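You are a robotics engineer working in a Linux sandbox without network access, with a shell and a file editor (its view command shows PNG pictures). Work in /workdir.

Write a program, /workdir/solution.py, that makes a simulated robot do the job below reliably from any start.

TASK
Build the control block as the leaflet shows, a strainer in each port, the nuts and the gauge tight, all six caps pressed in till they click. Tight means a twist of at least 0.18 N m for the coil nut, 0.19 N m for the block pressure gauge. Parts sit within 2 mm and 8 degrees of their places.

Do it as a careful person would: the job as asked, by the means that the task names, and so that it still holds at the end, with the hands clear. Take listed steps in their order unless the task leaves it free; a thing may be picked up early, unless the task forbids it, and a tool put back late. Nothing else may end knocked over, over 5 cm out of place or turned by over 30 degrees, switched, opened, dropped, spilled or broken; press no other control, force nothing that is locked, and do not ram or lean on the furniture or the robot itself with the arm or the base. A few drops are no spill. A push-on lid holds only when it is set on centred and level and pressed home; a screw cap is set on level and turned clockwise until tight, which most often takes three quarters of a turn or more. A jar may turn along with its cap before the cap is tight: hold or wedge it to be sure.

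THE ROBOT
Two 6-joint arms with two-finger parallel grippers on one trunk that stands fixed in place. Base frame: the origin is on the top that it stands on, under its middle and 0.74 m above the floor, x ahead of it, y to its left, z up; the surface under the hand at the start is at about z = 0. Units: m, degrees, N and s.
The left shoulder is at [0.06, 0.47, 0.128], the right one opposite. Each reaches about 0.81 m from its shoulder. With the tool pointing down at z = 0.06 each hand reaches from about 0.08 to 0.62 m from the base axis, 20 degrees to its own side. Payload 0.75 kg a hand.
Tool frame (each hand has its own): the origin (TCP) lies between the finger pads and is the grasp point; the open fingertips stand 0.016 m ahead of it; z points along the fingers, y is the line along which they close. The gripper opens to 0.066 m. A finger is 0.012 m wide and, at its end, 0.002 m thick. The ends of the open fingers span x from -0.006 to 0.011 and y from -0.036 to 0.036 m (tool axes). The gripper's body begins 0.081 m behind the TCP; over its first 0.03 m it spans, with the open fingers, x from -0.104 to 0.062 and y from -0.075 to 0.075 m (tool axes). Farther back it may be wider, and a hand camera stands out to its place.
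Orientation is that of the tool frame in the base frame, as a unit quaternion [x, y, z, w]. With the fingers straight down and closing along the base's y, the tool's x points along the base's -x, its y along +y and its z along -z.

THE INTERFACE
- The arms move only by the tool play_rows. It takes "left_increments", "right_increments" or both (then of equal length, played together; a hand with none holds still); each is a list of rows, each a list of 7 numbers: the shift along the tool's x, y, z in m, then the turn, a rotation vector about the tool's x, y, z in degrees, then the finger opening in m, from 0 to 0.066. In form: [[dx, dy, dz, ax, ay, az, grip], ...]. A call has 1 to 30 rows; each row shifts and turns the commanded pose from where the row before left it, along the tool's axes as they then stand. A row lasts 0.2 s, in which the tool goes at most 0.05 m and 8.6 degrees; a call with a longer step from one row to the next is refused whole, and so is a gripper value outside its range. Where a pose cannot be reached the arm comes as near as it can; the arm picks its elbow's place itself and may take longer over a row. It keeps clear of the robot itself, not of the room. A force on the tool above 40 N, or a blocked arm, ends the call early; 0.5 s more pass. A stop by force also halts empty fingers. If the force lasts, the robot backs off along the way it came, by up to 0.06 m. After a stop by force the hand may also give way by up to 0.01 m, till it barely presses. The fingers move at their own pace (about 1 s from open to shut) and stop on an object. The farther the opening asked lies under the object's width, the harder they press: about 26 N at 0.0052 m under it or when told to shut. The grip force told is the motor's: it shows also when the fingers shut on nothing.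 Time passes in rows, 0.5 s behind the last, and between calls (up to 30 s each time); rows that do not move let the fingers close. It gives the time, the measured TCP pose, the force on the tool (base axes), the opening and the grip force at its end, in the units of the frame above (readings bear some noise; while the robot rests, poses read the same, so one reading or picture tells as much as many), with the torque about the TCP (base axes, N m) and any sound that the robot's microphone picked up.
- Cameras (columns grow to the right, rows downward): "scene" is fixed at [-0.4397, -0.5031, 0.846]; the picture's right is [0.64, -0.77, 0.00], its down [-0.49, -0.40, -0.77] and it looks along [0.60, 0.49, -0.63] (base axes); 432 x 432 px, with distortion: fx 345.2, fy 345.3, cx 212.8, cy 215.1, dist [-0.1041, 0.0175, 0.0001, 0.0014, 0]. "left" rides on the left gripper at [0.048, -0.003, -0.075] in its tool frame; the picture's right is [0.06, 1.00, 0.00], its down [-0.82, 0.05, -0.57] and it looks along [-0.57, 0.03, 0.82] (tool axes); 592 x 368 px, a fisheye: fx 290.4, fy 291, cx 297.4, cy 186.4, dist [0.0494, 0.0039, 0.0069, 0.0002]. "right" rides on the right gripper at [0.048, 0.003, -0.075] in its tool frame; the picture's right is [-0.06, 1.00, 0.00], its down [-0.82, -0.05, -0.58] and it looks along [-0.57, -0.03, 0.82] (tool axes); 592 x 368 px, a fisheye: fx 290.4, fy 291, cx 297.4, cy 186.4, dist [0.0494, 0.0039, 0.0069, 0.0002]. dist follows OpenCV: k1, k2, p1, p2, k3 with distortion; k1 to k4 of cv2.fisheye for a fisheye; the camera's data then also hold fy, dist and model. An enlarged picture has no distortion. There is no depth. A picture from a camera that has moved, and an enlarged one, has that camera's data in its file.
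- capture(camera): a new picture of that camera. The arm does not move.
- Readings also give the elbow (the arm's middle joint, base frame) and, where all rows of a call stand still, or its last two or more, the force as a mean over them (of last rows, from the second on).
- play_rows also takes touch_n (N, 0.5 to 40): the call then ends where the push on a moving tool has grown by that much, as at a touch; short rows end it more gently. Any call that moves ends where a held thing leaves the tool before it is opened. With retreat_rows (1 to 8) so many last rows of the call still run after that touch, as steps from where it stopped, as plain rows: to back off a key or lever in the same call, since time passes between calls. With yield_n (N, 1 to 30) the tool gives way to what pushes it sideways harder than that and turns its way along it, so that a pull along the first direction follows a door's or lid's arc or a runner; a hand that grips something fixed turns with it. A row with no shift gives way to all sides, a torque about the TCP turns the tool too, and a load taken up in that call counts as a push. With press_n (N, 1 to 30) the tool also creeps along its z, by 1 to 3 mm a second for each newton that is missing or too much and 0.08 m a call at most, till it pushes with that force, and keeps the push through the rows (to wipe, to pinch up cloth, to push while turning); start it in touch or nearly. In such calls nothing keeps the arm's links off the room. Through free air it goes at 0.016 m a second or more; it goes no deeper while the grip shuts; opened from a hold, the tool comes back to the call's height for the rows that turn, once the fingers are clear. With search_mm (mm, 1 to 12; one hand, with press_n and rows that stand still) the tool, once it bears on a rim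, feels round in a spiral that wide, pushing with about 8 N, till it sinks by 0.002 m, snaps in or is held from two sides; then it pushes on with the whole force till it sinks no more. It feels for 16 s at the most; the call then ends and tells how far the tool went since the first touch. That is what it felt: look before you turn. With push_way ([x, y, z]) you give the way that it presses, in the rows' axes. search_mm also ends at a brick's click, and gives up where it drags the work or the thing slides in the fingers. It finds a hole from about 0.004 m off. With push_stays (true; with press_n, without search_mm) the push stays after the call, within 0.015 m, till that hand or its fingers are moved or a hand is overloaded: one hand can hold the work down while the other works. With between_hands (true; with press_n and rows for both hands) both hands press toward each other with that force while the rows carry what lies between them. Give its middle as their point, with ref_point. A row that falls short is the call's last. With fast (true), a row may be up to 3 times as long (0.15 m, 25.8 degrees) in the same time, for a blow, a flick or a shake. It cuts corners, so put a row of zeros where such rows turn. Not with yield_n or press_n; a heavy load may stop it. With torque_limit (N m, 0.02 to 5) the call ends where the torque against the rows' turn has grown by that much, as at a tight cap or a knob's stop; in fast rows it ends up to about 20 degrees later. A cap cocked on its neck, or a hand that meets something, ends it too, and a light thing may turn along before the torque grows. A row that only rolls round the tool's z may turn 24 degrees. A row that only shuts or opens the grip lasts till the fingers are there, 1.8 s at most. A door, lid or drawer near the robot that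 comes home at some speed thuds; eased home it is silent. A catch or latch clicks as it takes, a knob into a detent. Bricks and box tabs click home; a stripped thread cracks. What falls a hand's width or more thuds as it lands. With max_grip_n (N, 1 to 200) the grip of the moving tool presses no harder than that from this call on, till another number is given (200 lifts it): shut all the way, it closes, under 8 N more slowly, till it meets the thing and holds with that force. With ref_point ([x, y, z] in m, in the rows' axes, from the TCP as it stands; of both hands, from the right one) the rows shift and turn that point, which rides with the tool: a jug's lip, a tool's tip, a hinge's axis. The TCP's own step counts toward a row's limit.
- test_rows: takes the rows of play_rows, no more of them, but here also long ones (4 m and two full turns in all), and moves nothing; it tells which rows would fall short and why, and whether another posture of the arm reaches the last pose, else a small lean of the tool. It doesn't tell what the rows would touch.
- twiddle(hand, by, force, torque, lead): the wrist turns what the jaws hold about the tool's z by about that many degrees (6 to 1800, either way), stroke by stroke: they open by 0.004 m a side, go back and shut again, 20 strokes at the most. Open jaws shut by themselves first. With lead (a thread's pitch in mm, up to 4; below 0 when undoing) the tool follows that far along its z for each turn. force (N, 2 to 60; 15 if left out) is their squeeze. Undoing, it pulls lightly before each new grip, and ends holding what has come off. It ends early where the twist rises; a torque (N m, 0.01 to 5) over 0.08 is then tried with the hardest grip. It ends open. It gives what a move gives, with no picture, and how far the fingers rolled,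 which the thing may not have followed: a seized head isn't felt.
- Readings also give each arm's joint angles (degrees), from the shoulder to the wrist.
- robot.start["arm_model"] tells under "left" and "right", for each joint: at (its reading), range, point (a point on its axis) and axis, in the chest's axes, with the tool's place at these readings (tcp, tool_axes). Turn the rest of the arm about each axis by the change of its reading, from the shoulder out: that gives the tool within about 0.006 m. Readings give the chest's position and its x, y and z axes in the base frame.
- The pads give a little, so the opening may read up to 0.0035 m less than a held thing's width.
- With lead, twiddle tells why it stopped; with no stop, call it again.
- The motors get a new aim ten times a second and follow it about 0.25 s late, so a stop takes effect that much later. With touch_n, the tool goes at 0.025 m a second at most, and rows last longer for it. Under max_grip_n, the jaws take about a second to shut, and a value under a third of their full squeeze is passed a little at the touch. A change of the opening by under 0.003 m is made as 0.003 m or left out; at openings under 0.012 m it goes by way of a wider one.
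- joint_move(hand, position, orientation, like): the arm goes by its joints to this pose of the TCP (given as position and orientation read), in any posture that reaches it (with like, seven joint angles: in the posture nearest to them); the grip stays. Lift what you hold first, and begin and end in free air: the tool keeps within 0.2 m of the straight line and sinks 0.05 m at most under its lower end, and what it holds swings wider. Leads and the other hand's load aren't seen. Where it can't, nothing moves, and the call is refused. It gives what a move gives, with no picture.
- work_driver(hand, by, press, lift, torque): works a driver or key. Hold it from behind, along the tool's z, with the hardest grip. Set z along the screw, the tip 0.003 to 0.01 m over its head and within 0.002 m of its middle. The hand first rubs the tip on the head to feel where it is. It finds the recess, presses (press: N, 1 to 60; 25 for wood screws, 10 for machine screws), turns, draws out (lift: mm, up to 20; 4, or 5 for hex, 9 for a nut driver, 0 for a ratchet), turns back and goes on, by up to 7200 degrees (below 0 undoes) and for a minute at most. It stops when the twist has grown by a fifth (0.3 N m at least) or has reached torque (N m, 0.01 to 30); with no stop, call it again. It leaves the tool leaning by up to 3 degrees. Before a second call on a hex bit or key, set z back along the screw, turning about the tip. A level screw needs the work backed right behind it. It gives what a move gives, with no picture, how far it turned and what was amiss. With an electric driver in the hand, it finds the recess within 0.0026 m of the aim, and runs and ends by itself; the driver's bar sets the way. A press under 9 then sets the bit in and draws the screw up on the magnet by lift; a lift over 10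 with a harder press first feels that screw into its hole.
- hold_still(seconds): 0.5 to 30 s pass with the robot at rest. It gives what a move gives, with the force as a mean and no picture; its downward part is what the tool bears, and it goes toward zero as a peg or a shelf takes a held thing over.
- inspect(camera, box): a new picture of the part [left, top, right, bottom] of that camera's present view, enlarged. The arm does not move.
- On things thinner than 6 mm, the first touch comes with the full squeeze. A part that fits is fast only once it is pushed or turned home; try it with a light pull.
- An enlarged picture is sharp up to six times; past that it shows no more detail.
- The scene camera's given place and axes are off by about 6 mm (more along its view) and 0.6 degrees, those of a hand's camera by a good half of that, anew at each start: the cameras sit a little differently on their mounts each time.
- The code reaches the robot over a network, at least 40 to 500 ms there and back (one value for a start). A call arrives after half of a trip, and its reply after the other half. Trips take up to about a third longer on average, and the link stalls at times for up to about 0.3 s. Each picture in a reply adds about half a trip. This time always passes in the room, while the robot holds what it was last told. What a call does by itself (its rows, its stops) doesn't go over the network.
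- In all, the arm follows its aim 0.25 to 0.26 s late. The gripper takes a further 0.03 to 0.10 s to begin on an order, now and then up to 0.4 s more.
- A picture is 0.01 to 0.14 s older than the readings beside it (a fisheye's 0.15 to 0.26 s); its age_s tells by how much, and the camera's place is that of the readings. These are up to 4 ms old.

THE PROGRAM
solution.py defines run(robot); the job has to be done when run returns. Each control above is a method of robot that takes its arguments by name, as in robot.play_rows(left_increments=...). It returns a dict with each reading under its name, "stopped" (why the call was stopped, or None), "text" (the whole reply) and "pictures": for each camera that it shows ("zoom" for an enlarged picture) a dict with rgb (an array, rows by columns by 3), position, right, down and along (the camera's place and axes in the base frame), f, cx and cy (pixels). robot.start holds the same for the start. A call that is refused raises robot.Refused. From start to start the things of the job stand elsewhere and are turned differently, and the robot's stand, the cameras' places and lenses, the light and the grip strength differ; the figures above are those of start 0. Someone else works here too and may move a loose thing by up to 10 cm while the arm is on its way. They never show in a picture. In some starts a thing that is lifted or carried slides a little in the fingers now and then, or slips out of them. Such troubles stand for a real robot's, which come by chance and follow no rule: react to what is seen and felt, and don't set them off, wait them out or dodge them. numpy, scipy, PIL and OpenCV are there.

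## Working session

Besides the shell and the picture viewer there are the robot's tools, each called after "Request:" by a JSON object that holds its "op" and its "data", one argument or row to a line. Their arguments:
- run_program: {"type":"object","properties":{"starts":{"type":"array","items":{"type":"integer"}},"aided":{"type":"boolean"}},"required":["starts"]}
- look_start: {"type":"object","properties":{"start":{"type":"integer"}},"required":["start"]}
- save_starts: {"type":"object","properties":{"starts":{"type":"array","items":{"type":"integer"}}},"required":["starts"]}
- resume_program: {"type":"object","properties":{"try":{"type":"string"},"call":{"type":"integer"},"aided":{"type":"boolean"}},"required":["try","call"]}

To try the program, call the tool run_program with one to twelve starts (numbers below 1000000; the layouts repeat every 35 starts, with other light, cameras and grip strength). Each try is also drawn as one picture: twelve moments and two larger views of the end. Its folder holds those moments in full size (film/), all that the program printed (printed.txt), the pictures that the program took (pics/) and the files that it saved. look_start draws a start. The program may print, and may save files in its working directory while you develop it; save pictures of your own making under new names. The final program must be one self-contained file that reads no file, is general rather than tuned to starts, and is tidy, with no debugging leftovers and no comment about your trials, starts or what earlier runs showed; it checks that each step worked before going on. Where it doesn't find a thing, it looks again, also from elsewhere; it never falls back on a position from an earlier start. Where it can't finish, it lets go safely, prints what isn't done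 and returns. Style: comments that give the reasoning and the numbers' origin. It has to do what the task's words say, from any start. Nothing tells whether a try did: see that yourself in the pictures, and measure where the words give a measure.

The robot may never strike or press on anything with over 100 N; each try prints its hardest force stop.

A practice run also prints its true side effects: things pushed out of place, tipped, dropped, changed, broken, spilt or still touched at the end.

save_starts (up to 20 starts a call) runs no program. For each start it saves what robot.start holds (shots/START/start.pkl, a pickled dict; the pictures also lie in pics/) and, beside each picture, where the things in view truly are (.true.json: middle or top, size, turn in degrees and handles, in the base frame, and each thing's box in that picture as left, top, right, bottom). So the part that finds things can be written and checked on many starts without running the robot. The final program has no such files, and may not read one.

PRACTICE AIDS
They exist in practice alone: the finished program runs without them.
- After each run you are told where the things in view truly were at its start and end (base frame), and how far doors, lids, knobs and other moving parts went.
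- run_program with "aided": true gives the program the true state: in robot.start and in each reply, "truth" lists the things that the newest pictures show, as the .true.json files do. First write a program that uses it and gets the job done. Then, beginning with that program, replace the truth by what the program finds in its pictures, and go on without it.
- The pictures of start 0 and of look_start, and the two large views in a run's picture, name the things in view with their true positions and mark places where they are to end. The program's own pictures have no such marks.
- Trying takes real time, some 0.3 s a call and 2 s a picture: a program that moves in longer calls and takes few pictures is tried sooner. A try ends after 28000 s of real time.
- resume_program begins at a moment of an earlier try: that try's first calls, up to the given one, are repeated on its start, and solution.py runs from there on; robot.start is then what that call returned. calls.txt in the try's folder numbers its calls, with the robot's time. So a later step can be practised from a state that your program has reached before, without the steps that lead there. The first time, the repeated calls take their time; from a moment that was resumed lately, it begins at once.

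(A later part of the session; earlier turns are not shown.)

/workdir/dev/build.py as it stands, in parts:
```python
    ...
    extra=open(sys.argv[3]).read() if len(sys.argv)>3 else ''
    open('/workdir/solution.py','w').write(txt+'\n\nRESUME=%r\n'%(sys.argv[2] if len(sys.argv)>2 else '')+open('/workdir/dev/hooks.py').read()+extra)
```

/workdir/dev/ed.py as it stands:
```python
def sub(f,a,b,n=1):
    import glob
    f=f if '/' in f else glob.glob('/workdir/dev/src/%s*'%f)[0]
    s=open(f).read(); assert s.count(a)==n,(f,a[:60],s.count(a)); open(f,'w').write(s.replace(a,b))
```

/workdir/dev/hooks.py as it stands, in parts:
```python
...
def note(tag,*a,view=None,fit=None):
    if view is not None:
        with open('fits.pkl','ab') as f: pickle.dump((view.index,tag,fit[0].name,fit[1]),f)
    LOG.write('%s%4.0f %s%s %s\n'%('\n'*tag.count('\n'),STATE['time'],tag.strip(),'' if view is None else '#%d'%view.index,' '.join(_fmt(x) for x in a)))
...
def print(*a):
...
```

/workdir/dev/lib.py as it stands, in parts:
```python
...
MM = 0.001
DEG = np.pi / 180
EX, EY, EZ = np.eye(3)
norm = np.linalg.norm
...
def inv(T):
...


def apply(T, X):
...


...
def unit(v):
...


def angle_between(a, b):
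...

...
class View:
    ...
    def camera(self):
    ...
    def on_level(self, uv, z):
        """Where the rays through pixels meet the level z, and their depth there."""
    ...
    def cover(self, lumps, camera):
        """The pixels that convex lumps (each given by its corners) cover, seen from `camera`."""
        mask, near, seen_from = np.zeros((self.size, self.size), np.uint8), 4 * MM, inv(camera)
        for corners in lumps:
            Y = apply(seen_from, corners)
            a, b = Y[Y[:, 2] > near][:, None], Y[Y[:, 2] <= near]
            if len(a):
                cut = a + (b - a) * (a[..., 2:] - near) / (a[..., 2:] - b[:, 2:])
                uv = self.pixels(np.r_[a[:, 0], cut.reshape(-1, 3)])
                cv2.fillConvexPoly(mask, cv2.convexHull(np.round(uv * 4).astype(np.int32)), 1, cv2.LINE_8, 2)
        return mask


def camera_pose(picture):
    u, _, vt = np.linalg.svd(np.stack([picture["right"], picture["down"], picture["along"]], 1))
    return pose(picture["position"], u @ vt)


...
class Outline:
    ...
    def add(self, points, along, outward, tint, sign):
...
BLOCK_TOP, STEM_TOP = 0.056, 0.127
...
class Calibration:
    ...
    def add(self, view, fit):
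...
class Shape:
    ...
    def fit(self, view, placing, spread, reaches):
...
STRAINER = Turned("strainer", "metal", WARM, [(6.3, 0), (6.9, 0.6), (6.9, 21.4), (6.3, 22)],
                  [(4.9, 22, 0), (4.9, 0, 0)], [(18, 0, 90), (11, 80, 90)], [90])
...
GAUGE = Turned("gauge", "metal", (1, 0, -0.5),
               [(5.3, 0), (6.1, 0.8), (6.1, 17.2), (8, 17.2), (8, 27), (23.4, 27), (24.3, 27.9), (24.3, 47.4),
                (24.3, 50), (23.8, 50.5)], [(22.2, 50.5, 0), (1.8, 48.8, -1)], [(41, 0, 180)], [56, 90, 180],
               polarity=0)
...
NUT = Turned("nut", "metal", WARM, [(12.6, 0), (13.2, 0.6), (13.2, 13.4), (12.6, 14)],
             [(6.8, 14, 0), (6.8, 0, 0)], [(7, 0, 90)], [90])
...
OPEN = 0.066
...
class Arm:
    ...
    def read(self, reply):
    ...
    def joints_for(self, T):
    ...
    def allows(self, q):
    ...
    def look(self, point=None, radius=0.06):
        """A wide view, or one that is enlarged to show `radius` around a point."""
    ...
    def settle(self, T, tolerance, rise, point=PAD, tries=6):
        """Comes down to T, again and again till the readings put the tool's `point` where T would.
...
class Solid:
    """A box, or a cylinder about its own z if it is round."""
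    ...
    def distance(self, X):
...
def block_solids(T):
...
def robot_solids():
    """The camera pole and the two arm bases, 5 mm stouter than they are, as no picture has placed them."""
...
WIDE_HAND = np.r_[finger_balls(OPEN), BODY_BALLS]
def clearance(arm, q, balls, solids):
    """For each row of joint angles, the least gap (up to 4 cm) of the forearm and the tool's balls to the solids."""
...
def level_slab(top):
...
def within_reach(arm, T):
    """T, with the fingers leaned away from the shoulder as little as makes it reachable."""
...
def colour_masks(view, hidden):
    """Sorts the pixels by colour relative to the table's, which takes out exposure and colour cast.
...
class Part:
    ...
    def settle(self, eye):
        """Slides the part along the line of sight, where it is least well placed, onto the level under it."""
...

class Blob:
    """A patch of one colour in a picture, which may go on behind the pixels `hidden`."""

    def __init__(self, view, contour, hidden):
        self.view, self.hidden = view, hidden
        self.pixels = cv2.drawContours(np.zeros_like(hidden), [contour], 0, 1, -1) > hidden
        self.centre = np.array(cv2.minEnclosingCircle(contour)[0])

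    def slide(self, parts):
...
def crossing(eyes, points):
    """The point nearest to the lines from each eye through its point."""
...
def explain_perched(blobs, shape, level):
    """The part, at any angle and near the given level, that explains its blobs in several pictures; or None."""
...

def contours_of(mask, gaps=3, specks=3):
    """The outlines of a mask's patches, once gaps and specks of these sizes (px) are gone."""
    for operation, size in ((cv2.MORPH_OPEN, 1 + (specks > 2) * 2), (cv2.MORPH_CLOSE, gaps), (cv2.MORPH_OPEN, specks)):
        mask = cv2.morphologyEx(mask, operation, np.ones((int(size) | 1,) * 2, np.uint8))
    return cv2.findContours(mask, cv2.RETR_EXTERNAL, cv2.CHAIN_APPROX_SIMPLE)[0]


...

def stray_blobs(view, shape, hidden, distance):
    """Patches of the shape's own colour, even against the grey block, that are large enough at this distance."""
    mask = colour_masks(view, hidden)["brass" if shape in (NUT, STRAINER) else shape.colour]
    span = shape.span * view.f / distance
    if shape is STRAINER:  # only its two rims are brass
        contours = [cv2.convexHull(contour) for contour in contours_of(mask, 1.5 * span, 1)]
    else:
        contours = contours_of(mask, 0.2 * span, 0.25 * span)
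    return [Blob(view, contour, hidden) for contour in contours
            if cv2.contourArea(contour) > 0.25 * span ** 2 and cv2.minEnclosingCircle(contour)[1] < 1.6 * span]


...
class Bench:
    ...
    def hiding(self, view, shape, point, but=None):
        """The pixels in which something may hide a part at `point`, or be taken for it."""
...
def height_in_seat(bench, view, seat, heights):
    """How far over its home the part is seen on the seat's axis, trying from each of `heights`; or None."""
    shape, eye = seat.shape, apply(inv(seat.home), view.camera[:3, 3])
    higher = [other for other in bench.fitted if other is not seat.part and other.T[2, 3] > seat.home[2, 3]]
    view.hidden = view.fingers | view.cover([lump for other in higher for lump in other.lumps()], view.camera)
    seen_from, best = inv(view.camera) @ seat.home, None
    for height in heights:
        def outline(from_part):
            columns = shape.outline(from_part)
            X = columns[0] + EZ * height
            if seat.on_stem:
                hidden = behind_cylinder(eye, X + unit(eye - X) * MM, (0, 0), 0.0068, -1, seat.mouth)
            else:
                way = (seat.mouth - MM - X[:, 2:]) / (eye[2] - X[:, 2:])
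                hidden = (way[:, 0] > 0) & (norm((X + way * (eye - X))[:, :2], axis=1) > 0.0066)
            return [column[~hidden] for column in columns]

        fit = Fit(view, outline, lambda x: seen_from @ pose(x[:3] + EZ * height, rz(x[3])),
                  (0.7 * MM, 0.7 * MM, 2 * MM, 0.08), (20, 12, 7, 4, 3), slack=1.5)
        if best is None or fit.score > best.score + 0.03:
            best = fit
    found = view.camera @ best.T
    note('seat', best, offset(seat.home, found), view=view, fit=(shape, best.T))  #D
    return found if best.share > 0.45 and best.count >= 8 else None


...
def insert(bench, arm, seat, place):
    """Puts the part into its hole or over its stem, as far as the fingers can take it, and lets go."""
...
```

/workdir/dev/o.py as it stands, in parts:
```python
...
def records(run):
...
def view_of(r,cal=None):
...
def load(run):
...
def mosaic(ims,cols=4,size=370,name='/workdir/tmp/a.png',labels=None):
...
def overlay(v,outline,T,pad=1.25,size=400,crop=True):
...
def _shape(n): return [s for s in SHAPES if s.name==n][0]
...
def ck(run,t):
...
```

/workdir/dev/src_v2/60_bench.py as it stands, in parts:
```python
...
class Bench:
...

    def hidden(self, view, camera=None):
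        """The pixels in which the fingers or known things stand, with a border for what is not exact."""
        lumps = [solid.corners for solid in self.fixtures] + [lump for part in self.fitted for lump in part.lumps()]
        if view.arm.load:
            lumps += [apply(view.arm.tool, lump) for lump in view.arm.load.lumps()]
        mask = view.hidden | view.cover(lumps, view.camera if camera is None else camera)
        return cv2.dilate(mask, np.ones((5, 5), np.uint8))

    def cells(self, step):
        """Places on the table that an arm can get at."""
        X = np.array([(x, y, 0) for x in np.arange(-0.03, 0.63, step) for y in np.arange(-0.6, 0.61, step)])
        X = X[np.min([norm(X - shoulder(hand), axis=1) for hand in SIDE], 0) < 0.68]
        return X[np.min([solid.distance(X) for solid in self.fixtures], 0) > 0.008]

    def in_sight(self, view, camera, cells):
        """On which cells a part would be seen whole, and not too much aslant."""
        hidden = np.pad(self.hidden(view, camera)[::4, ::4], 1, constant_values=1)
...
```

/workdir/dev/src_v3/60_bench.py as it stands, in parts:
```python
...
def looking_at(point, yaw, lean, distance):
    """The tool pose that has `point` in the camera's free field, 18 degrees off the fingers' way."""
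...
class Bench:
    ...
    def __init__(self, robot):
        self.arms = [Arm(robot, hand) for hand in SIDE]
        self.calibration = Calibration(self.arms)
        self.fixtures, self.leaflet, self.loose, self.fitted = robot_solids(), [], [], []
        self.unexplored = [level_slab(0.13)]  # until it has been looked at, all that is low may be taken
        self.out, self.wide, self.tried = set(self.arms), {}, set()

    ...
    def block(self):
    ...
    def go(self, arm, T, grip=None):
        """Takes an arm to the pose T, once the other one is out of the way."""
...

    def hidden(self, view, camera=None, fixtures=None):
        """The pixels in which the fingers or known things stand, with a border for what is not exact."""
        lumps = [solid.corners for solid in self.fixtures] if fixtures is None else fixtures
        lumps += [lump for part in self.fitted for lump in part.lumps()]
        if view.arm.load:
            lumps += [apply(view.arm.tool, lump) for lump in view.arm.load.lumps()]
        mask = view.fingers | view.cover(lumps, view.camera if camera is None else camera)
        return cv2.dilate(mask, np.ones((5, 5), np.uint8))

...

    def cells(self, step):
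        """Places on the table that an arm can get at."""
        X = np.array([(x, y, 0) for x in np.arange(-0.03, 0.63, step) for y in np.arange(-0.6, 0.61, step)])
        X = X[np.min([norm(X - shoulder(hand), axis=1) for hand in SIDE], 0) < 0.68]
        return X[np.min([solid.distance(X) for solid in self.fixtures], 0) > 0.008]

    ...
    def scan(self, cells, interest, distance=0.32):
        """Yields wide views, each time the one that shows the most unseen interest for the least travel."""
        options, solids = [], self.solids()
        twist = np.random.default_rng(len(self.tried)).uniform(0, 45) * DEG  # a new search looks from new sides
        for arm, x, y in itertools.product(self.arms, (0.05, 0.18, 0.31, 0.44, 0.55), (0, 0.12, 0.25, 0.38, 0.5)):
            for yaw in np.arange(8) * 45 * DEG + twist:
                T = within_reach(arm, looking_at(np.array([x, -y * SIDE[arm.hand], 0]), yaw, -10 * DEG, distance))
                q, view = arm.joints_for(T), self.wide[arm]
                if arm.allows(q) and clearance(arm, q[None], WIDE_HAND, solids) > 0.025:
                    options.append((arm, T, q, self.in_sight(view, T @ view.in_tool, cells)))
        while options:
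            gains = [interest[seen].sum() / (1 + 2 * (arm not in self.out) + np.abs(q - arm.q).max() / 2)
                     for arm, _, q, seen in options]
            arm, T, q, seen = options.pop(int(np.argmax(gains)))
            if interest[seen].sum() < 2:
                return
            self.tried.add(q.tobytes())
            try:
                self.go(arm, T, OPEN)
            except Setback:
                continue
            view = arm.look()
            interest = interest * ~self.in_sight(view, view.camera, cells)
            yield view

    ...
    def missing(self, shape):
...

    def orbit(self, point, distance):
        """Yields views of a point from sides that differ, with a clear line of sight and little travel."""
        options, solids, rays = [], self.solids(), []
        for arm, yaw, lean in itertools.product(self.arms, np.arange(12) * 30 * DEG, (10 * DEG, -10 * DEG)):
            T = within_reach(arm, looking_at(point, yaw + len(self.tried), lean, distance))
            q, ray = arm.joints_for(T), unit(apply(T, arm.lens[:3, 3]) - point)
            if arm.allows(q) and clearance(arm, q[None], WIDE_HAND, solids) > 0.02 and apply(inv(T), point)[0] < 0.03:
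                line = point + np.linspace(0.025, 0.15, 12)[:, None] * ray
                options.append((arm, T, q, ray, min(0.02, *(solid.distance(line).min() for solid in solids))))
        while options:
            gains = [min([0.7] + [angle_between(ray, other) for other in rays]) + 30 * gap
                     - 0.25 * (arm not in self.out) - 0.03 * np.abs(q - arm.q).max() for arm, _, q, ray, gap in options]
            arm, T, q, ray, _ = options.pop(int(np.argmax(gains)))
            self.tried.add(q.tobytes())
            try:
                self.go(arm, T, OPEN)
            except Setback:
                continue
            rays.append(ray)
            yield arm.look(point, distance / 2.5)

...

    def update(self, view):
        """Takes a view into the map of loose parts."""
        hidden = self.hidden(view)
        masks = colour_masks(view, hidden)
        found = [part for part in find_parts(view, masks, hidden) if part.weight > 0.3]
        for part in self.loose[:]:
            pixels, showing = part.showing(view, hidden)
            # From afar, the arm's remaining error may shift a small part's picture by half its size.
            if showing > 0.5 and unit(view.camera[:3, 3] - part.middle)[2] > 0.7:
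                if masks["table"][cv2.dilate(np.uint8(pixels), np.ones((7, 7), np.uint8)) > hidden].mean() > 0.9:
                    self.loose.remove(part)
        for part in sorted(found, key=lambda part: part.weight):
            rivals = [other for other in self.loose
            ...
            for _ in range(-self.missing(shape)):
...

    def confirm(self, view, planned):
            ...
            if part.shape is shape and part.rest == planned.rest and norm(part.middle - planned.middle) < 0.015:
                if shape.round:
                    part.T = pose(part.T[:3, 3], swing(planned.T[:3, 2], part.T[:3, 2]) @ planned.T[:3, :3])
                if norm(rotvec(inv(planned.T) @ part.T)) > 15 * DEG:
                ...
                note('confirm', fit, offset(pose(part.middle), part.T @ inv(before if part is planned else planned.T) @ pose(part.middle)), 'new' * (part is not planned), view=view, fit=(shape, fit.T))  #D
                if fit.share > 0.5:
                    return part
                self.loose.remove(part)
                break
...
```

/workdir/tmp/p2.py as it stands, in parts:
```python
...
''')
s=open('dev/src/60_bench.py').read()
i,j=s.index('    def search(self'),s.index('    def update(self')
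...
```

```bash
cd /workdir; g(){ grep -v "REFUSED\|out of reach\|^$\| ck" runs/026_start$1/log.txt | awk -v a=$2 -v b=$3 '$1>=a && $1<=b' | grep "PICK\|confirm\|PRINT\|perched\|study\|DROP\|grasp\|seat#" | cut -c1-120; echo; }; g 8 190 390; grep -h "not as it was\|did not shut\|cannot be made\|slid\|no room\|no place\|no free\|does not" runs/026_*/log.txt | grep PRINT | cut -c12-70 | sort | uniq -c | sort -rn
```

```text
 198 confirm#37 111/0.91 [1.1 -0.4 1.3 -0.0 0.0 -0.0] new
 205 grasp [-0.1 0.1 -0.5] 1 [-0.3 -0.0 -0.5] 1 w12.6/13.8
 227 seat#40 31/0.74 [-0.1 0.7 0.4 -0.0 -0.0 -0.0]
 227 PICK strainer 1 right [133.5 -306.5] rest0 lean0
 232 confirm#41 109/0.89 [-0.2 0.7 1.9 0.0 -0.0 -0.0] new
 242 grasp [-0.6 -0.4 -0.4] 1 [-0.1 -0.6 0.3] 3 w12.4/13.8
 250 DROP strainer [247.5 -60.8 135.5]
 250 PRINT strainer: dropped on purpose
 258 PICK strainer 1 right [311.2 -414.4] rest0 lean0
 264 confirm#44 103/0.84 [-0.4 -1.5 2.0 -0.0 0.0 -0.0] new
 271 grasp [0.4 -0.0 -0.3] 1 [0.0 0.3 -0.4] 1 w12.6/13.8
 279 DROP strainer [269.9 -119.0 189.0]
 279 PRINT strainer: dropped on purpose
 284 PICK strainer 1 right [181.1 -53.0] rest1 lean45
 292 PRINT strainer: the strainer is not as it was seen before
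 292 PICK strainer 0 right [235.5 -152.0] rest1 lean10
 301 confirm#48 105/0.85 [0.1 0.4 0.9 0.0 -0.0 0.0] new
 308 grasp [-0.8 0.5 0.2] 1 [0.6 0.2 0.1] 1 w12.6/13.8
 321 PICK strainer 0 right [170.4 -119.7] rest1 lean40
 330 PRINT strainer: the strainer is not as it was seen before
 330 PICK strainer 1 right [182.2 -53.5] rest1 lean45
 340 PRINT strainer: the strainer is not as it was seen before
 340 PICK strainer 0 left [172.8 -120.6] rest1 lean10
 356 confirm#54 70/0.80 [-0.5 -0.2 0.2 0.0 -0.0 0.1] new
 365 grasp [0.1 0.4 -2.8] 2 [0.2 -0.1 -1.0] 1 w20.9/22.0
 384 PICK strainer 0 left [190.9 139.9] rest1 lean45
 390 PRINT strainer: the strainer is not as it was seen before
 390 PRINT SKIP strainer: the strainer is not as it was seen before
 390 PICK port cap 0 left [205.3 73.6] rest0 lean0

     13 strainer: the strainer is not as it was seen before
      9 coil: the coil is not as it was seen before
      7 port cap: the fingers did not shut on the port cap as they 
      5 spacer: the spacer is not as it was seen before
      2 terminal cap: the terminal cap is not as it was seen before
      2 strainer: the strainer has slid in the fingers
      2 nut: no free way for the arm
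      1 terminal cap: the terminal cap does not go into its place
      1 port cap: the port cap has slid in the fingers
      1 gauge: the gauge is not as it was seen before
      1 coil: the coil has slid in the fingers
      1 coil: no room for the hand at the coil
      1 SKIP strainer: the strainer is not as it was seen before
      1 SKIP port cap: the fingers did not shut on the port cap as 
```

```bash
cd /workdir; for s in 3 8 9 10 11 12 13 14 15 16; do grep -v "REFUSED\|out of reach\|^$\| ck" runs/026_start$s/log.txt | grep "PICK\|confirm\|PRINT\|perched\|DROP" | grep -B2 "the \(coil\|spacer\|gauge\|terminal cap\) is not as it" | grep -v "^--" | awk -v s=$s '/not as it/{print s, substr(a,1,60), "||", substr(b,1,70)} {a=b; b=$0}' ; done
```

```text
8  788 PICK spacer 2 left [341.0 86.1] rest-1 lean10 ||  797 confirm#89 0/0.00 [0.0 -0.0 -0.0 -0.0 0.0 -0.0] 
8  823 PICK spacer 2 left [341.6 86.1] rest-1 lean10 ||  834 confirm#95 0/0.00 [0.0 -0.0 -0.0 0.0 0.0 0.0] 
8  902 confirm#106 120/0.88 [-0.6 0.4 0.2 -0.0 -0.0 -0.0] new ||  930 PICK spacer 2 right [190.2 20.3] rest1 lean45
8  953 confirm#111 119/0.85 [0.5 0.3 -0.6 -0.0 0.0 0.0] new ||  978 PICK spacer 2 right [189.7 -140.1] rest1 lean50
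8  983 PRINT spacer: the spacer is not as it was seen before ||  983 PICK spacer 2 right [192.7 -137.0] rest1 lean45
9 1091 confirm#116 96/0.80 [0.2 0.0 -0.2 -0.0 0.0 0.2]  || 1127 PICK coil 2 right [109.3 -79.0] rest2 lean50
9 1134 PRINT coil: the coil is not as it was seen before || 1134 PICK coil 1 left [110.6 -78.5] rest2 lean40
10 2903 confirm#477 95/0.87 [-0.2 -0.3 -0.7 0.0 -0.0 -0.2] new || 3093 PICK terminal cap 2 right [224.1 -46.2] rest0 lean0
12  468 confirm#62 121/0.94 [0.1 -0.0 -0.4 -0.0 0.0 0.0] new ||  516 PICK gauge 0 right [229.1 -145.1] rest0 lean0
12 1199 PICK coil 1 left [303.7 101.4] rest-1 lean20 || 1210 confirm#145 39/0.26 [-0.9 -1.0 0.5 -2.7 -7.3 -12.0] 
12 1294 PICK coil 1 right [329.4 75.1] rest-1 lean45 || 1314 confirm#160 29/0.48 [-1.6 -0.0 0.1 0.7 -2.9 0.3] 
12 1480 PICK coil 1 left [329.0 74.8] rest-1 lean44 || 1500 confirm#193 34/0.46 [-0.1 0.7 -0.1 1.7 -3.7 0.8] 
12 1677 PICK coil 2 right [169.8 -0.8] rest2 lean45 || 1688 confirm#211 4/0.03 [4.1 0.6 0.1 -0.0 0.0 -3.4] 
13  917 PICK coil 0 left [285.9 49.7] rest-1 lean5 ||  934 confirm#100 36/0.48 [-0.8 -0.9 4.3 -0.9 2.3 -2.6] 
13 1823 PRINT terminal cap: dropped on purpose || 1831 PICK terminal cap 0 left [44.6 204.1] rest0 lean20
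16 1028 PICK coil 2 right [298.2 -114.2] rest-1 lean47 || 1048 confirm#143 6/0.07 [-1.3 1.5 -0.4 0.6 -2.5 0.6] 
16 1136 PRINT coil: dropped on purpose || 1176 PICK coil 1 right [170.0 118.6] rest0 lean20
```

```bash
cd /workdir/dev; cat > t30.py <<'E'
from o import *
import o
ims=[];lab=[]
for arg in sys.argv[1:]:
    run,idx=arg.split(':'); R=records(run); F={}
    with open(f'/workdir/runs/{run}/fits.pkl','rb') as f:
        while True:
            try: i,tag,name,T=pickle.load(f); F[i]=(tag,name,T)
            except Exception: break
    for i in idx.split(','):
        i=int(i) if i[0]!='t' else max(k for k,r in enumerate(R) if r['time']<=float(i[1:])+.6)
        v=view_of(R[i]); lab.append('%s #%d'%(run[9:],i))
        ims.append(overlay(v,o._shape(F[i][1]).outline,F[i][2],crop=False,size=592) if i in F else v.raw)
mosaic(ims,cols=min(5,len(ims)),size=300,labels=lab)
E
python3 t30.py 026_start8:89 026_start9:t1134 026_start10:t3098 026_start12:t521,145,160,211 026_start13:100 026_start16:143,t1181
```

```text
(no output)
```

View /workdir/tmp/a.png

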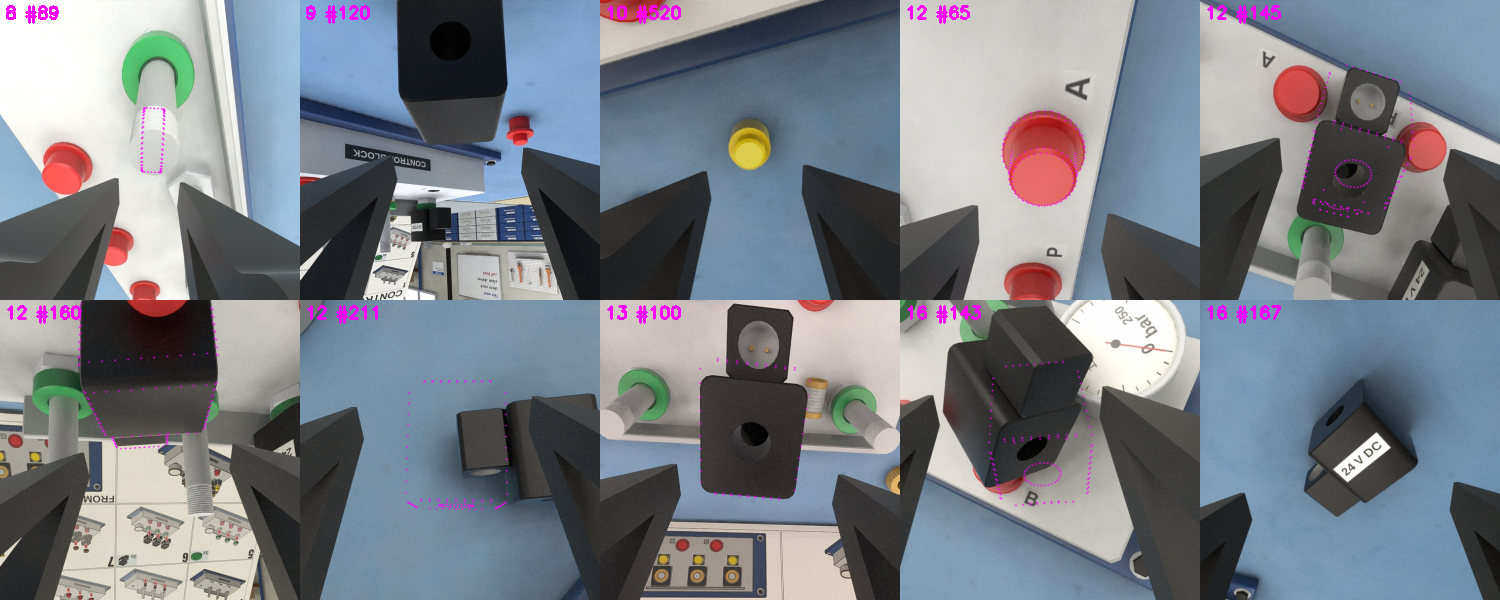

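```bash
cd /workdir; for s in 3 8 9 10 11 12 13 14 15 16; do grep -v "REFUSED\|out of reach\|^$\| ck" runs/026_start$s/log.txt | grep -A1 "study coil" | grep perched | awk -v s=$s '{print s, $0}' | cut -c1-100; done; cd dev; python3 - <<'E'
from o import *
R=records('026_start13'); r=R[100]
print([{k:t[k] for k in t if k not in('box',)} for t in r['truth'] if 'coil'==t['name'][-4:]][:2])
E
```

```text
3 1576 perched [712.3 376.1 -48.4] 0.50 None None
3 2166 perched [703.3 357.2 -14.8] 0.50 None None
3 2218 perched [490.9 92.5 15.7] 0.83 [491.9 94.2 16.8] 0.73
12 1199 perched [295.2 101.0 67.8] 0.79 [303.7 101.4 78.8] 0.53
12 1239 perched [299.4 98.9 76.7] 0.82 [297.5 98.7 79.1] 0.71
12 1294 perched [323.5 72.7 77.2] 0.85 [329.4 75.1 74.6] 0.73
12 1480 perched [327.4 71.6 73.7] 0.88 [329.0 74.8 75.0] 0.71
12 1522 perched [329.1 71.4 73.9] 0.86 [328.7 75.0 73.5] 0.65
13  899 perched [276.0 44.4 157.9] 0.79 None None
13  917 perched [276.1 44.2 127.9] 0.80 [285.9 49.7 129.9] 0.49
13  962 perched [267.8 43.5 100.7] 0.65 None None
13  985 perched [291.3 60.7 120.6] 0.33 None None
13 1015 perched [269.6 46.2 109.1] 0.63 None None
13 1046 perched [271.9 49.2 109.8] 0.57 None None
13 1080 perched [268.0 38.9 91.2] 0.59 None None
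13 1107 perched [275.0 43.7 121.0] 0.44 None None
13 1468 perched [288.6 51.7 150.0] 0.61 [278.1 50.3 146.0] 0.50
13 1524 perched [265.0 39.0 92.2] 0.83 [275.0 45.3 111.1] 0.62
14 1086 perched [339.1 76.1 112.2] 0.68 None None
14 1108 perched [349.2 81.9 120.2] 0.73 None None
14 1166 perched [326.0 75.0 138.3] 0.54 None None
14 1442 perched [334.1 74.4 100.7] 0.66 None None
14 1491 perched [339.3 79.0 116.7] 0.79 [337.5 83.4 127.6] 0.64
16 1028 perched [310.9 -103.3 89.9] 0.87 [298.2 -114.2 71.9] 0.53
16 1098 perched [309.3 -96.5 87.4] 0.86 [314.8 -97.8 95.8] 0.68
[{'name': 'valve coil', 'centre': [0.147, 0.255, 0.022], 'size': [0.036, 0.063, 0.044], 'yaw': -74.0, 'tilt': 0, 'foot_top_z': [0.0, 0.044]}, {'name': 'valve coil', 'centre': [0.28, 0.049, 0.14], 'size': [0.036, 0.063, 0.044], 'yaw': -91.0, 'tilt': 13, 'foot_top_z': [0.11, 0.169]}]
```

```bash
cd /workdir/dev; cat > t34.py <<'E'
from o import *
import re, o
TN={'coil':'valve coil','spacer':'coil spacer','strainer':'port strainer','nut':'coil nut','terminal cap':'terminal cap','port cap':'block port cap'}
def events(name=None):
    out=[]
    for s in (3,8,9,10,11,12,13,14,15,16):
        run=f'026_start{s}'; log=open(f'/workdir/runs/{run}/log.txt').read(); cur=None
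        for l in log.split('\n'):
            m=re.match(r' *(\d+) study ([a-z ]+) \[(.*)\]',l)
            if m: cur=(run,int(m[1]),m[2],np.array(m[3].split(),float)*MM)
            m=re.match(r' *(\d+) perched',l)
            if m and (name is None or cur[2]==name): out.append((*cur,int(m[1])))
    return out
_R={}
def setup(ev):
    run,t0,name,point,t1=ev
    if run not in _R: _R.clear(); _R[run]=records(run)
    b=ck(run,t0).bench; V=[view_of(r) for r in _R[run] if t0+1<r['time']<t1+.6 and r['by']=='orbit']
    tr=[t for v in V for t in v.rec['truth'] or [] if t['name']==TN[name]]
    tr=min(tr,key=lambda t:norm(np.array(t['centre'])[:2]-point[:2])) if tr else None
    return b,o._shape(name),point,V,tr
if __name__=='__main__':
    ims=[];lab=[]
    for ev in events('coil'):
        if (ev[0][9:],ev[4]) in (('12',1199),('13',899),('13',1524),('14',1086),('16',1028),('14',1491)):
            b,shape,point,V,tr=setup(ev); print(ev[0],ev[4],point*1e3,tr and (tr['centre'],tr['yaw'],tr['tilt']))
            for v in (V+V)[:3]:
                h=b.hiding(v,shape,point); im=v.raw.copy(); im[h>0]=im[h>0]*.6+np.array([100,0,0])
                for bl in stray_blobs(v,shape,h,apply(inv(v.camera),point)[2]): cv2.drawContours(im,cv2.findContours(np.uint8(bl.pixels),0,1)[0],-1,(0,255,0),2)
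                ims.append(im); lab.append('%s %d'%(ev[0][9:],ev[4]))
    mosaic(ims,cols=6,size=255,labels=lab)
E
python3 t34.py
```

```text
026_start12 1199 [360.5  91.7 139.9] ([0.296, 0.099, 0.079], -83.0, 0)
026_start13 899 [296.5   5.7 119.6] ([0.28, 0.049, 0.14], -91.0, 13)
026_start13 1524 [298.2  26.9  87.2] ([0.284, 0.048, 0.102], -80.0, 2)
026_start14 1086 [348.7  66.7 141.3] ([0.332, 0.08, 0.128], -94.0, 61)
026_start14 1491 [360.5  66.8 140. ] ([0.333, 0.08, 0.129], -93.0, 60)
026_start16 1028 [332.7  -1.3 143.2] ([0.334, 0.065, 0.096], -90.0, 0)
```

View /workdir/tmp/a.png

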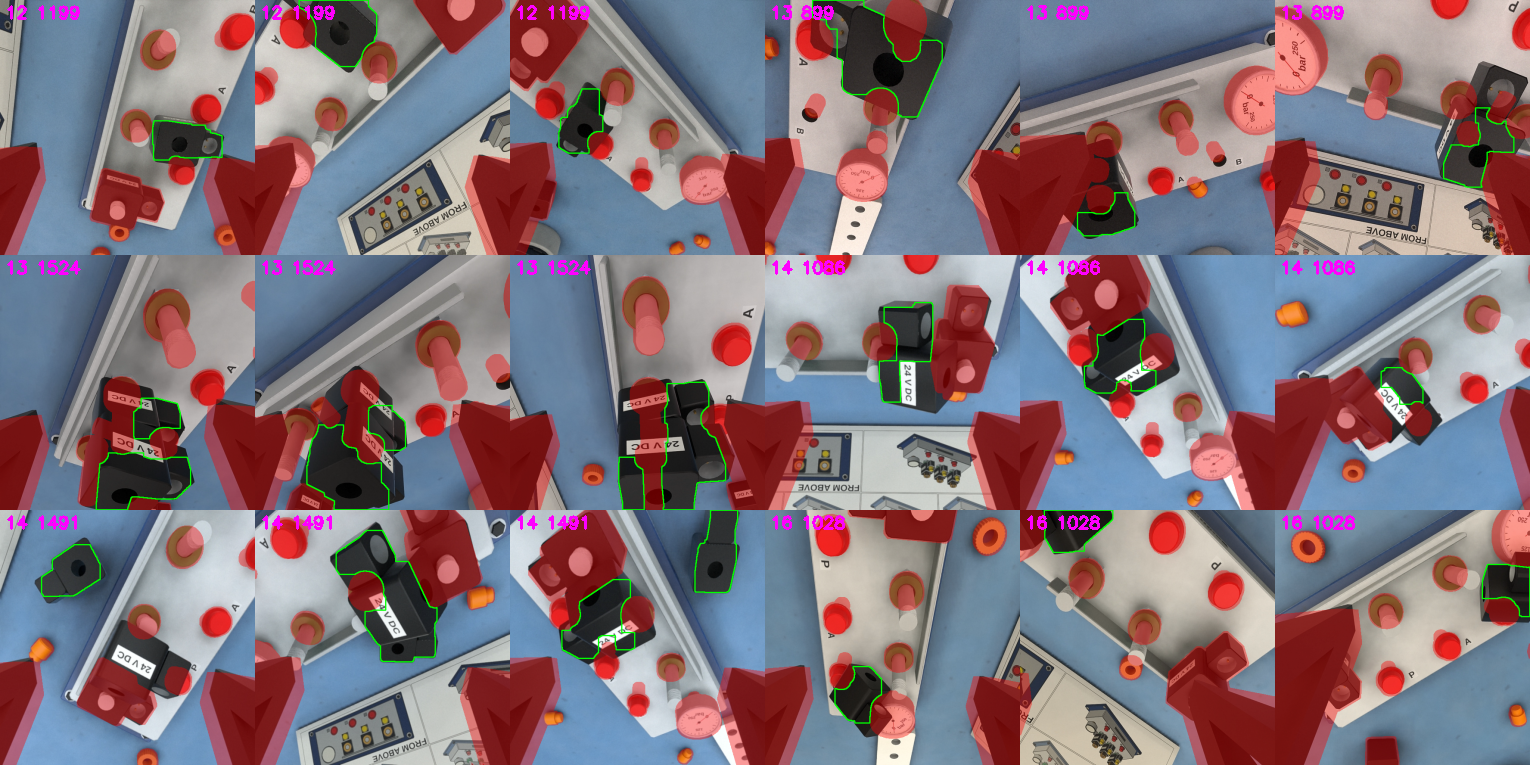

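```bash
cd /workdir; cat > /tmp/e.py <<'E'
import sys; sys.path.insert(0,'dev')
from ed import sub
s=open('dev/src/60_bench.py').read()
a=s.index('    def hidden(self'); b=s.index('    def cells(self')
s=s[:a]+'''    def hidden(self, view, camera=None):
        """The pixels in which the fingers, the fixtures or fitted parts stand."""
        return view.covered([solid.corners for solid in self.fixtures] + lumps_of(self.fitted), camera)

    def hiding(self, view, shape, point, but=None):
        """The pixels in which something hides a part at `point`, or may be taken for it."""
        if shape is GAUGE:  # it is as pale as the block
            return self.hidden(view)
        others = [part for part in self.loose + self.fitted if part is not but]
        alike = view.covered(lumps_of(part for part in others if part.shape.colour == shape.colour))
        higher = [np.maximum(solid.corners, (-9, -9, point[2])) for solid in block_solids(self.block) + robot_solids()
                  if solid.high[2] > point[2]]
        in_front = cv2.dilate(telltale(view, shape, alike), np.ones((9, 9), np.uint8))
        return alike | (view.covered(higher + lumps_of(others)) > in_front)

'''+s[b:]
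a=s.index('    def orbit(self'); b=s.index('    def update(self')
s=s[:a]+'''    def look_anew(self, point, distance, before):
        """A view of a point with a clear line of sight, unlike the views `before`, for little travel; or None."""
        options, solids = [], self.solids()
        for arm, yaw, lean in itertools.product(self.arms, np.arange(12) * 30 * DEG, (10 * DEG, -10 * DEG)):
            T = within_reach(arm, looking_at(point, yaw + self.searches, lean, distance))
            q, ray = arm.joints_for(T), unit(apply(T, arm.lens[:3, 3]) - point)
            if arm.allows(q) and clearance(arm, q[None], WIDE_HAND, solids) > 0.02 and apply(inv(T), point)[0] < 0.03:
                line = point + np.linspace(0.025, 0.15, 12)[:, None] * ray
                gap = min(0.02, *(solid.distance(line).min() for solid in solids if solid not in self.unexplored))
                novelty = min([0.7] + [angle_between(ray, view.camera[:3, 3] - point) for view in before])
                options.append((novelty + 30 * gap - 0.25 * (arm not in self.out) - 0.03 * np.abs(q - arm.q).max(), arm, T))
        for _, arm, T in sorted(options, key=lambda option: -option[0])[:6]:
            try:
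                self.go(arm, T, OPEN)
            except Setback:
                continue
            return arm.look(point, distance / 2.5)

    def over_block(self):
        """Yields two views each of both ends of the block and of its middle."""
        for y in (0.085, -0.085, 0):
            views = []
            while len(views) < 2 and (view := self.look_anew(apply(self.block, (0, y, BLOCK_TOP)), 0.26, views)):
                views.append(view)
                yield view

    def search(self, shape, near=None):
        """Looks for missing parts of a shape: round the point `near`, on the block, then all over the table."""
        cells, studied = self.cells(0.02), []
        interest = np.ones(len(cells))
        if near is not None:
            interest += 200 * np.exp(-norm((cells - near)[:, :2], axis=1) / 0.05)
        self.searches += 1
        self.unexplored.append(Solid(self.block, (-0.02, -0.06, 0), (0.05, 0.12, STEM_TOP + shape.span)))  # it may hang there
        table = self.scan(cells, interest, 0.28)
        for view in itertools.chain(itertools.islice(table, 3), self.over_block(), table):
            self.update(view)
            for point in self.strays(view, shape, cells):
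                if self.missing(shape) > 0 and all(norm(point - other) > 0.025 for other in studied):
                    studied.append(point)
                    self.study(shape, view, point)
            if self.missing(shape) <= 0:
                break
        self.unexplored.pop()

    def strays(self, view, shape, cells):
        """Places within reach where the picture shows the shape's colour and no known thing explains it."""
        hidden = self.hiding(view, shape, EZ) | view.covered([solid.corners for solid in self.leaflet + robot_solids()])
        eye, points = view.camera[:3, 3], []
        for blob in stray_blobs(view, shape, hidden, eye[2]):
            line = np.linspace(eye, view.on_level(blob.centre, 0)[0], 100)
            gaps = np.min([solid.distance(line) for solid in self.fixtures + [level_slab(0)] if not solid.round], 0)
            point = line[np.argmax(gaps < 0.5 * shape.span)]
            if norm((cells - point)[:, :2], axis=1).min() < 0.08 and unit(eye - point)[2] > 0.6:
                points.append(point)
        return points

    def study(self, shape, view, point):
        """Follows up what a view shows towards `point`, and takes it into the map if it has that shape.

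        Each further view adds a line of sight, so the next one can be aimed at where these cross.
        """
        note('study', shape.name, point)  #D
        views, eyes, points, blobs = [view], [view.camera[:3, 3]], [point], []
        while len(blobs) < 3 and len(views) < 3 + len(eyes) and len(views) < 7:
            view = self.look_anew(point, 0.18 + shape.span, views)
            if view is None:
                break
            views.append(view)
            self.update(view)
            if self.missing(shape) <= 0:
                return
            view.hidden, eye, matches = self.hiding(view, shape, point), view.camera[:3, 3], []
            for blob in stray_blobs(view, shape, view.hidden, apply(inv(view.camera), point)[2]):
                seen = view.on_level(blob.centre, point[2])[0]
                middle = crossing(eyes + [eye], points + [seen])
                off = norm(np.cross(middle - eye, unit(seen - eye))) + 0.1 * norm(middle - point)
                if off < 0.4 * shape.span + 0.008 and -0.01 < middle[2] < 0.17:
                    matches.append((off, blob, seen, middle))
            if matches:
                _, blob, seen, middle = min(matches, key=lambda match: match[0])
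                blobs += [blob] * int(norm(middle - point) < 0.035)  # farther off, the frame may cut it
                eyes, points, point = eyes + [eye], points + [seen], middle
            note('  aim', len(matches), point, view=view)  #D
        part = len(blobs) > 1 and explain_perched(blobs, shape, point[2])
        if part:
            self.loose.append(part)

'''+s[b:]
open('dev/src/60_bench.py','w').write(s)
sub('60','self.out, self.wide, self.tried = set(self.arms), {}, set()','self.out, self.wide, self.searches = set(self.arms), {}, 0')
sub('60','''        twist = np.random.default_rng(len(self.tried)).uniform(0, 45) * DEG  # a new search looks from new sides
''','')
sub('60','for yaw in np.arange(8) * 45 * DEG + twist:','for yaw in np.arange(8) * 45 * DEG + self.searches:  # each search looks from new sides')
sub('60','''            self.tried.add(q.tobytes())
''','')
sub('60','''                if shape.round:
''','''                if shape.reversible and planned.T[:3, 2] @ part.T[:3, 2] < 0:
                    part.T = part.T @ shape.flip
                if shape.round:
''')
sub('60','''                if fit.share > 0.5:
                    return part''','''                if fit.share > 0.5:
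                    part.settle(view.camera[:3, 3])
                    return part''')
sub('20','''def camera_pose(picture):''','''    def covered(self, lumps, camera=None):
        """The pixels that the fingers, their load or the lumps cover, with a border for what is not exact."""
        if self.arm.load:
            lumps = lumps + [apply(self.arm.tool, lump) for lump in self.arm.load.lumps()]
        mask = self.fingers | self.cover(lumps, self.camera if camera is None else camera)
        return cv2.dilate(mask, np.ones((5, 5), np.uint8))


def camera_pose(picture):''')
sub('20','''        return mask


    def covered''','''        return mask

    def covered''')
sub('50','''class Blob:''','''def lumps_of(parts):
    return [lump for part in parts for lump in part.lumps()]


class Blob:''')
sub('50','''def contours_of(mask, gaps=3, specks=3):
    """The outlines of a mask's patches, once gaps and specks of these sizes (px) are gone."""
    for operation, size in ((cv2.MORPH_OPEN, 1 + (specks > 2) * 2), (cv2.MORPH_CLOSE, gaps), (cv2.MORPH_OPEN, specks)):
        mask = cv2.morphologyEx(mask, operation, np.ones((int(size) | 1,) * 2, np.uint8))
    return cv2.findContours(mask, cv2.RETR_EXTERNAL, cv2.CHAIN_APPROX_SIMPLE)[0]
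''','''def contours_of(mask, noise=3, gaps=3, specks=3):
    """The outlines of a mask's patches, once noise, gaps and then specks of these sizes (px) are gone."""
    for operation, size in ((cv2.MORPH_OPEN, noise), (cv2.MORPH_CLOSE, gaps), (cv2.MORPH_OPEN, specks)):
        mask = cv2.morphologyEx(mask, operation, np.ones((int(size) | 1,) * 2, np.uint8))
        contours = cv2.findContours(mask, cv2.RETR_EXTERNAL, cv2.CHAIN_APPROX_SIMPLE)[0]
        if operation == cv2.MORPH_CLOSE:  # a bore or a label belongs to its part
            cv2.drawContours(mask, contours, -1, 1, -1)
    return contours
''')
sub('50','''def stray_blobs(view, shape, hidden, distance):
    """Patches of the shape's own colour, even against the grey block, that are large enough at this distance."""
    mask = colour_masks(view, hidden)["brass" if shape in (NUT, STRAINER) else shape.colour]
    span = shape.span * view.f / distance
    if shape is STRAINER:  # only its two rims are brass
        contours = [cv2.convexHull(contour) for contour in contours_of(mask, 1.5 * span, 1)]
    else:
        contours = contours_of(mask, 0.2 * span, 0.25 * span)
''','''def telltale(view, shape, hidden):
    """The pixels of a colour that gives the shape away, even against the grey block."""
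    return colour_masks(view, hidden)["brass" if shape in (NUT, STRAINER) else shape.colour]


def stray_blobs(view, shape, hidden, distance):
    """Patches of the shape's telltale colour that are about as large as it is at this distance."""
    mask, span = telltale(view, shape, hidden), shape.span * view.f / distance
    if shape is STRAINER:  # only its two rims are brass
        contours = [cv2.convexHull(contour) for contour in contours_of(mask, 1, 1.5 * span, 1)]
    else:
        contours = contours_of(mask, 3, 0.2 * span, 0.25 * span)
''')
sub('50','cv2.minEnclosingCircle(contour)[1] < 1.6 * span]','cv2.minEnclosingCircle(contour)[1] < 2 * span]')
sub('80','view.fingers | view.cover([lump for other in higher for lump in other.lumps()], view.camera)','view.fingers | view.cover(lumps_of(higher), view.camera)')
sub('dev/hooks.py',"if view is not None:\n","if fit is not None:\n")
E
python3 /tmp/e.py; cd dev; python3 build.py; python3 t34.py
```

```text
026_start12 1199 [360.5  91.7 139.9] ([0.296, 0.099, 0.079], -83.0, 0)
026_start13 899 [296.5   5.7 119.6] ([0.28, 0.049, 0.14], -91.0, 13)
026_start13 1524 [298.2  26.9  87.2] ([0.284, 0.048, 0.102], -80.0, 2)
026_start14 1086 [348.7  66.7 141.3] ([0.332, 0.08, 0.128], -94.0, 61)
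026_start14 1491 [360.5  66.8 140. ] ([0.333, 0.08, 0.129], -93.0, 60)
026_start16 1028 [332.7  -1.3 143.2] ([0.334, 0.065, 0.096], -90.0, 0)
```

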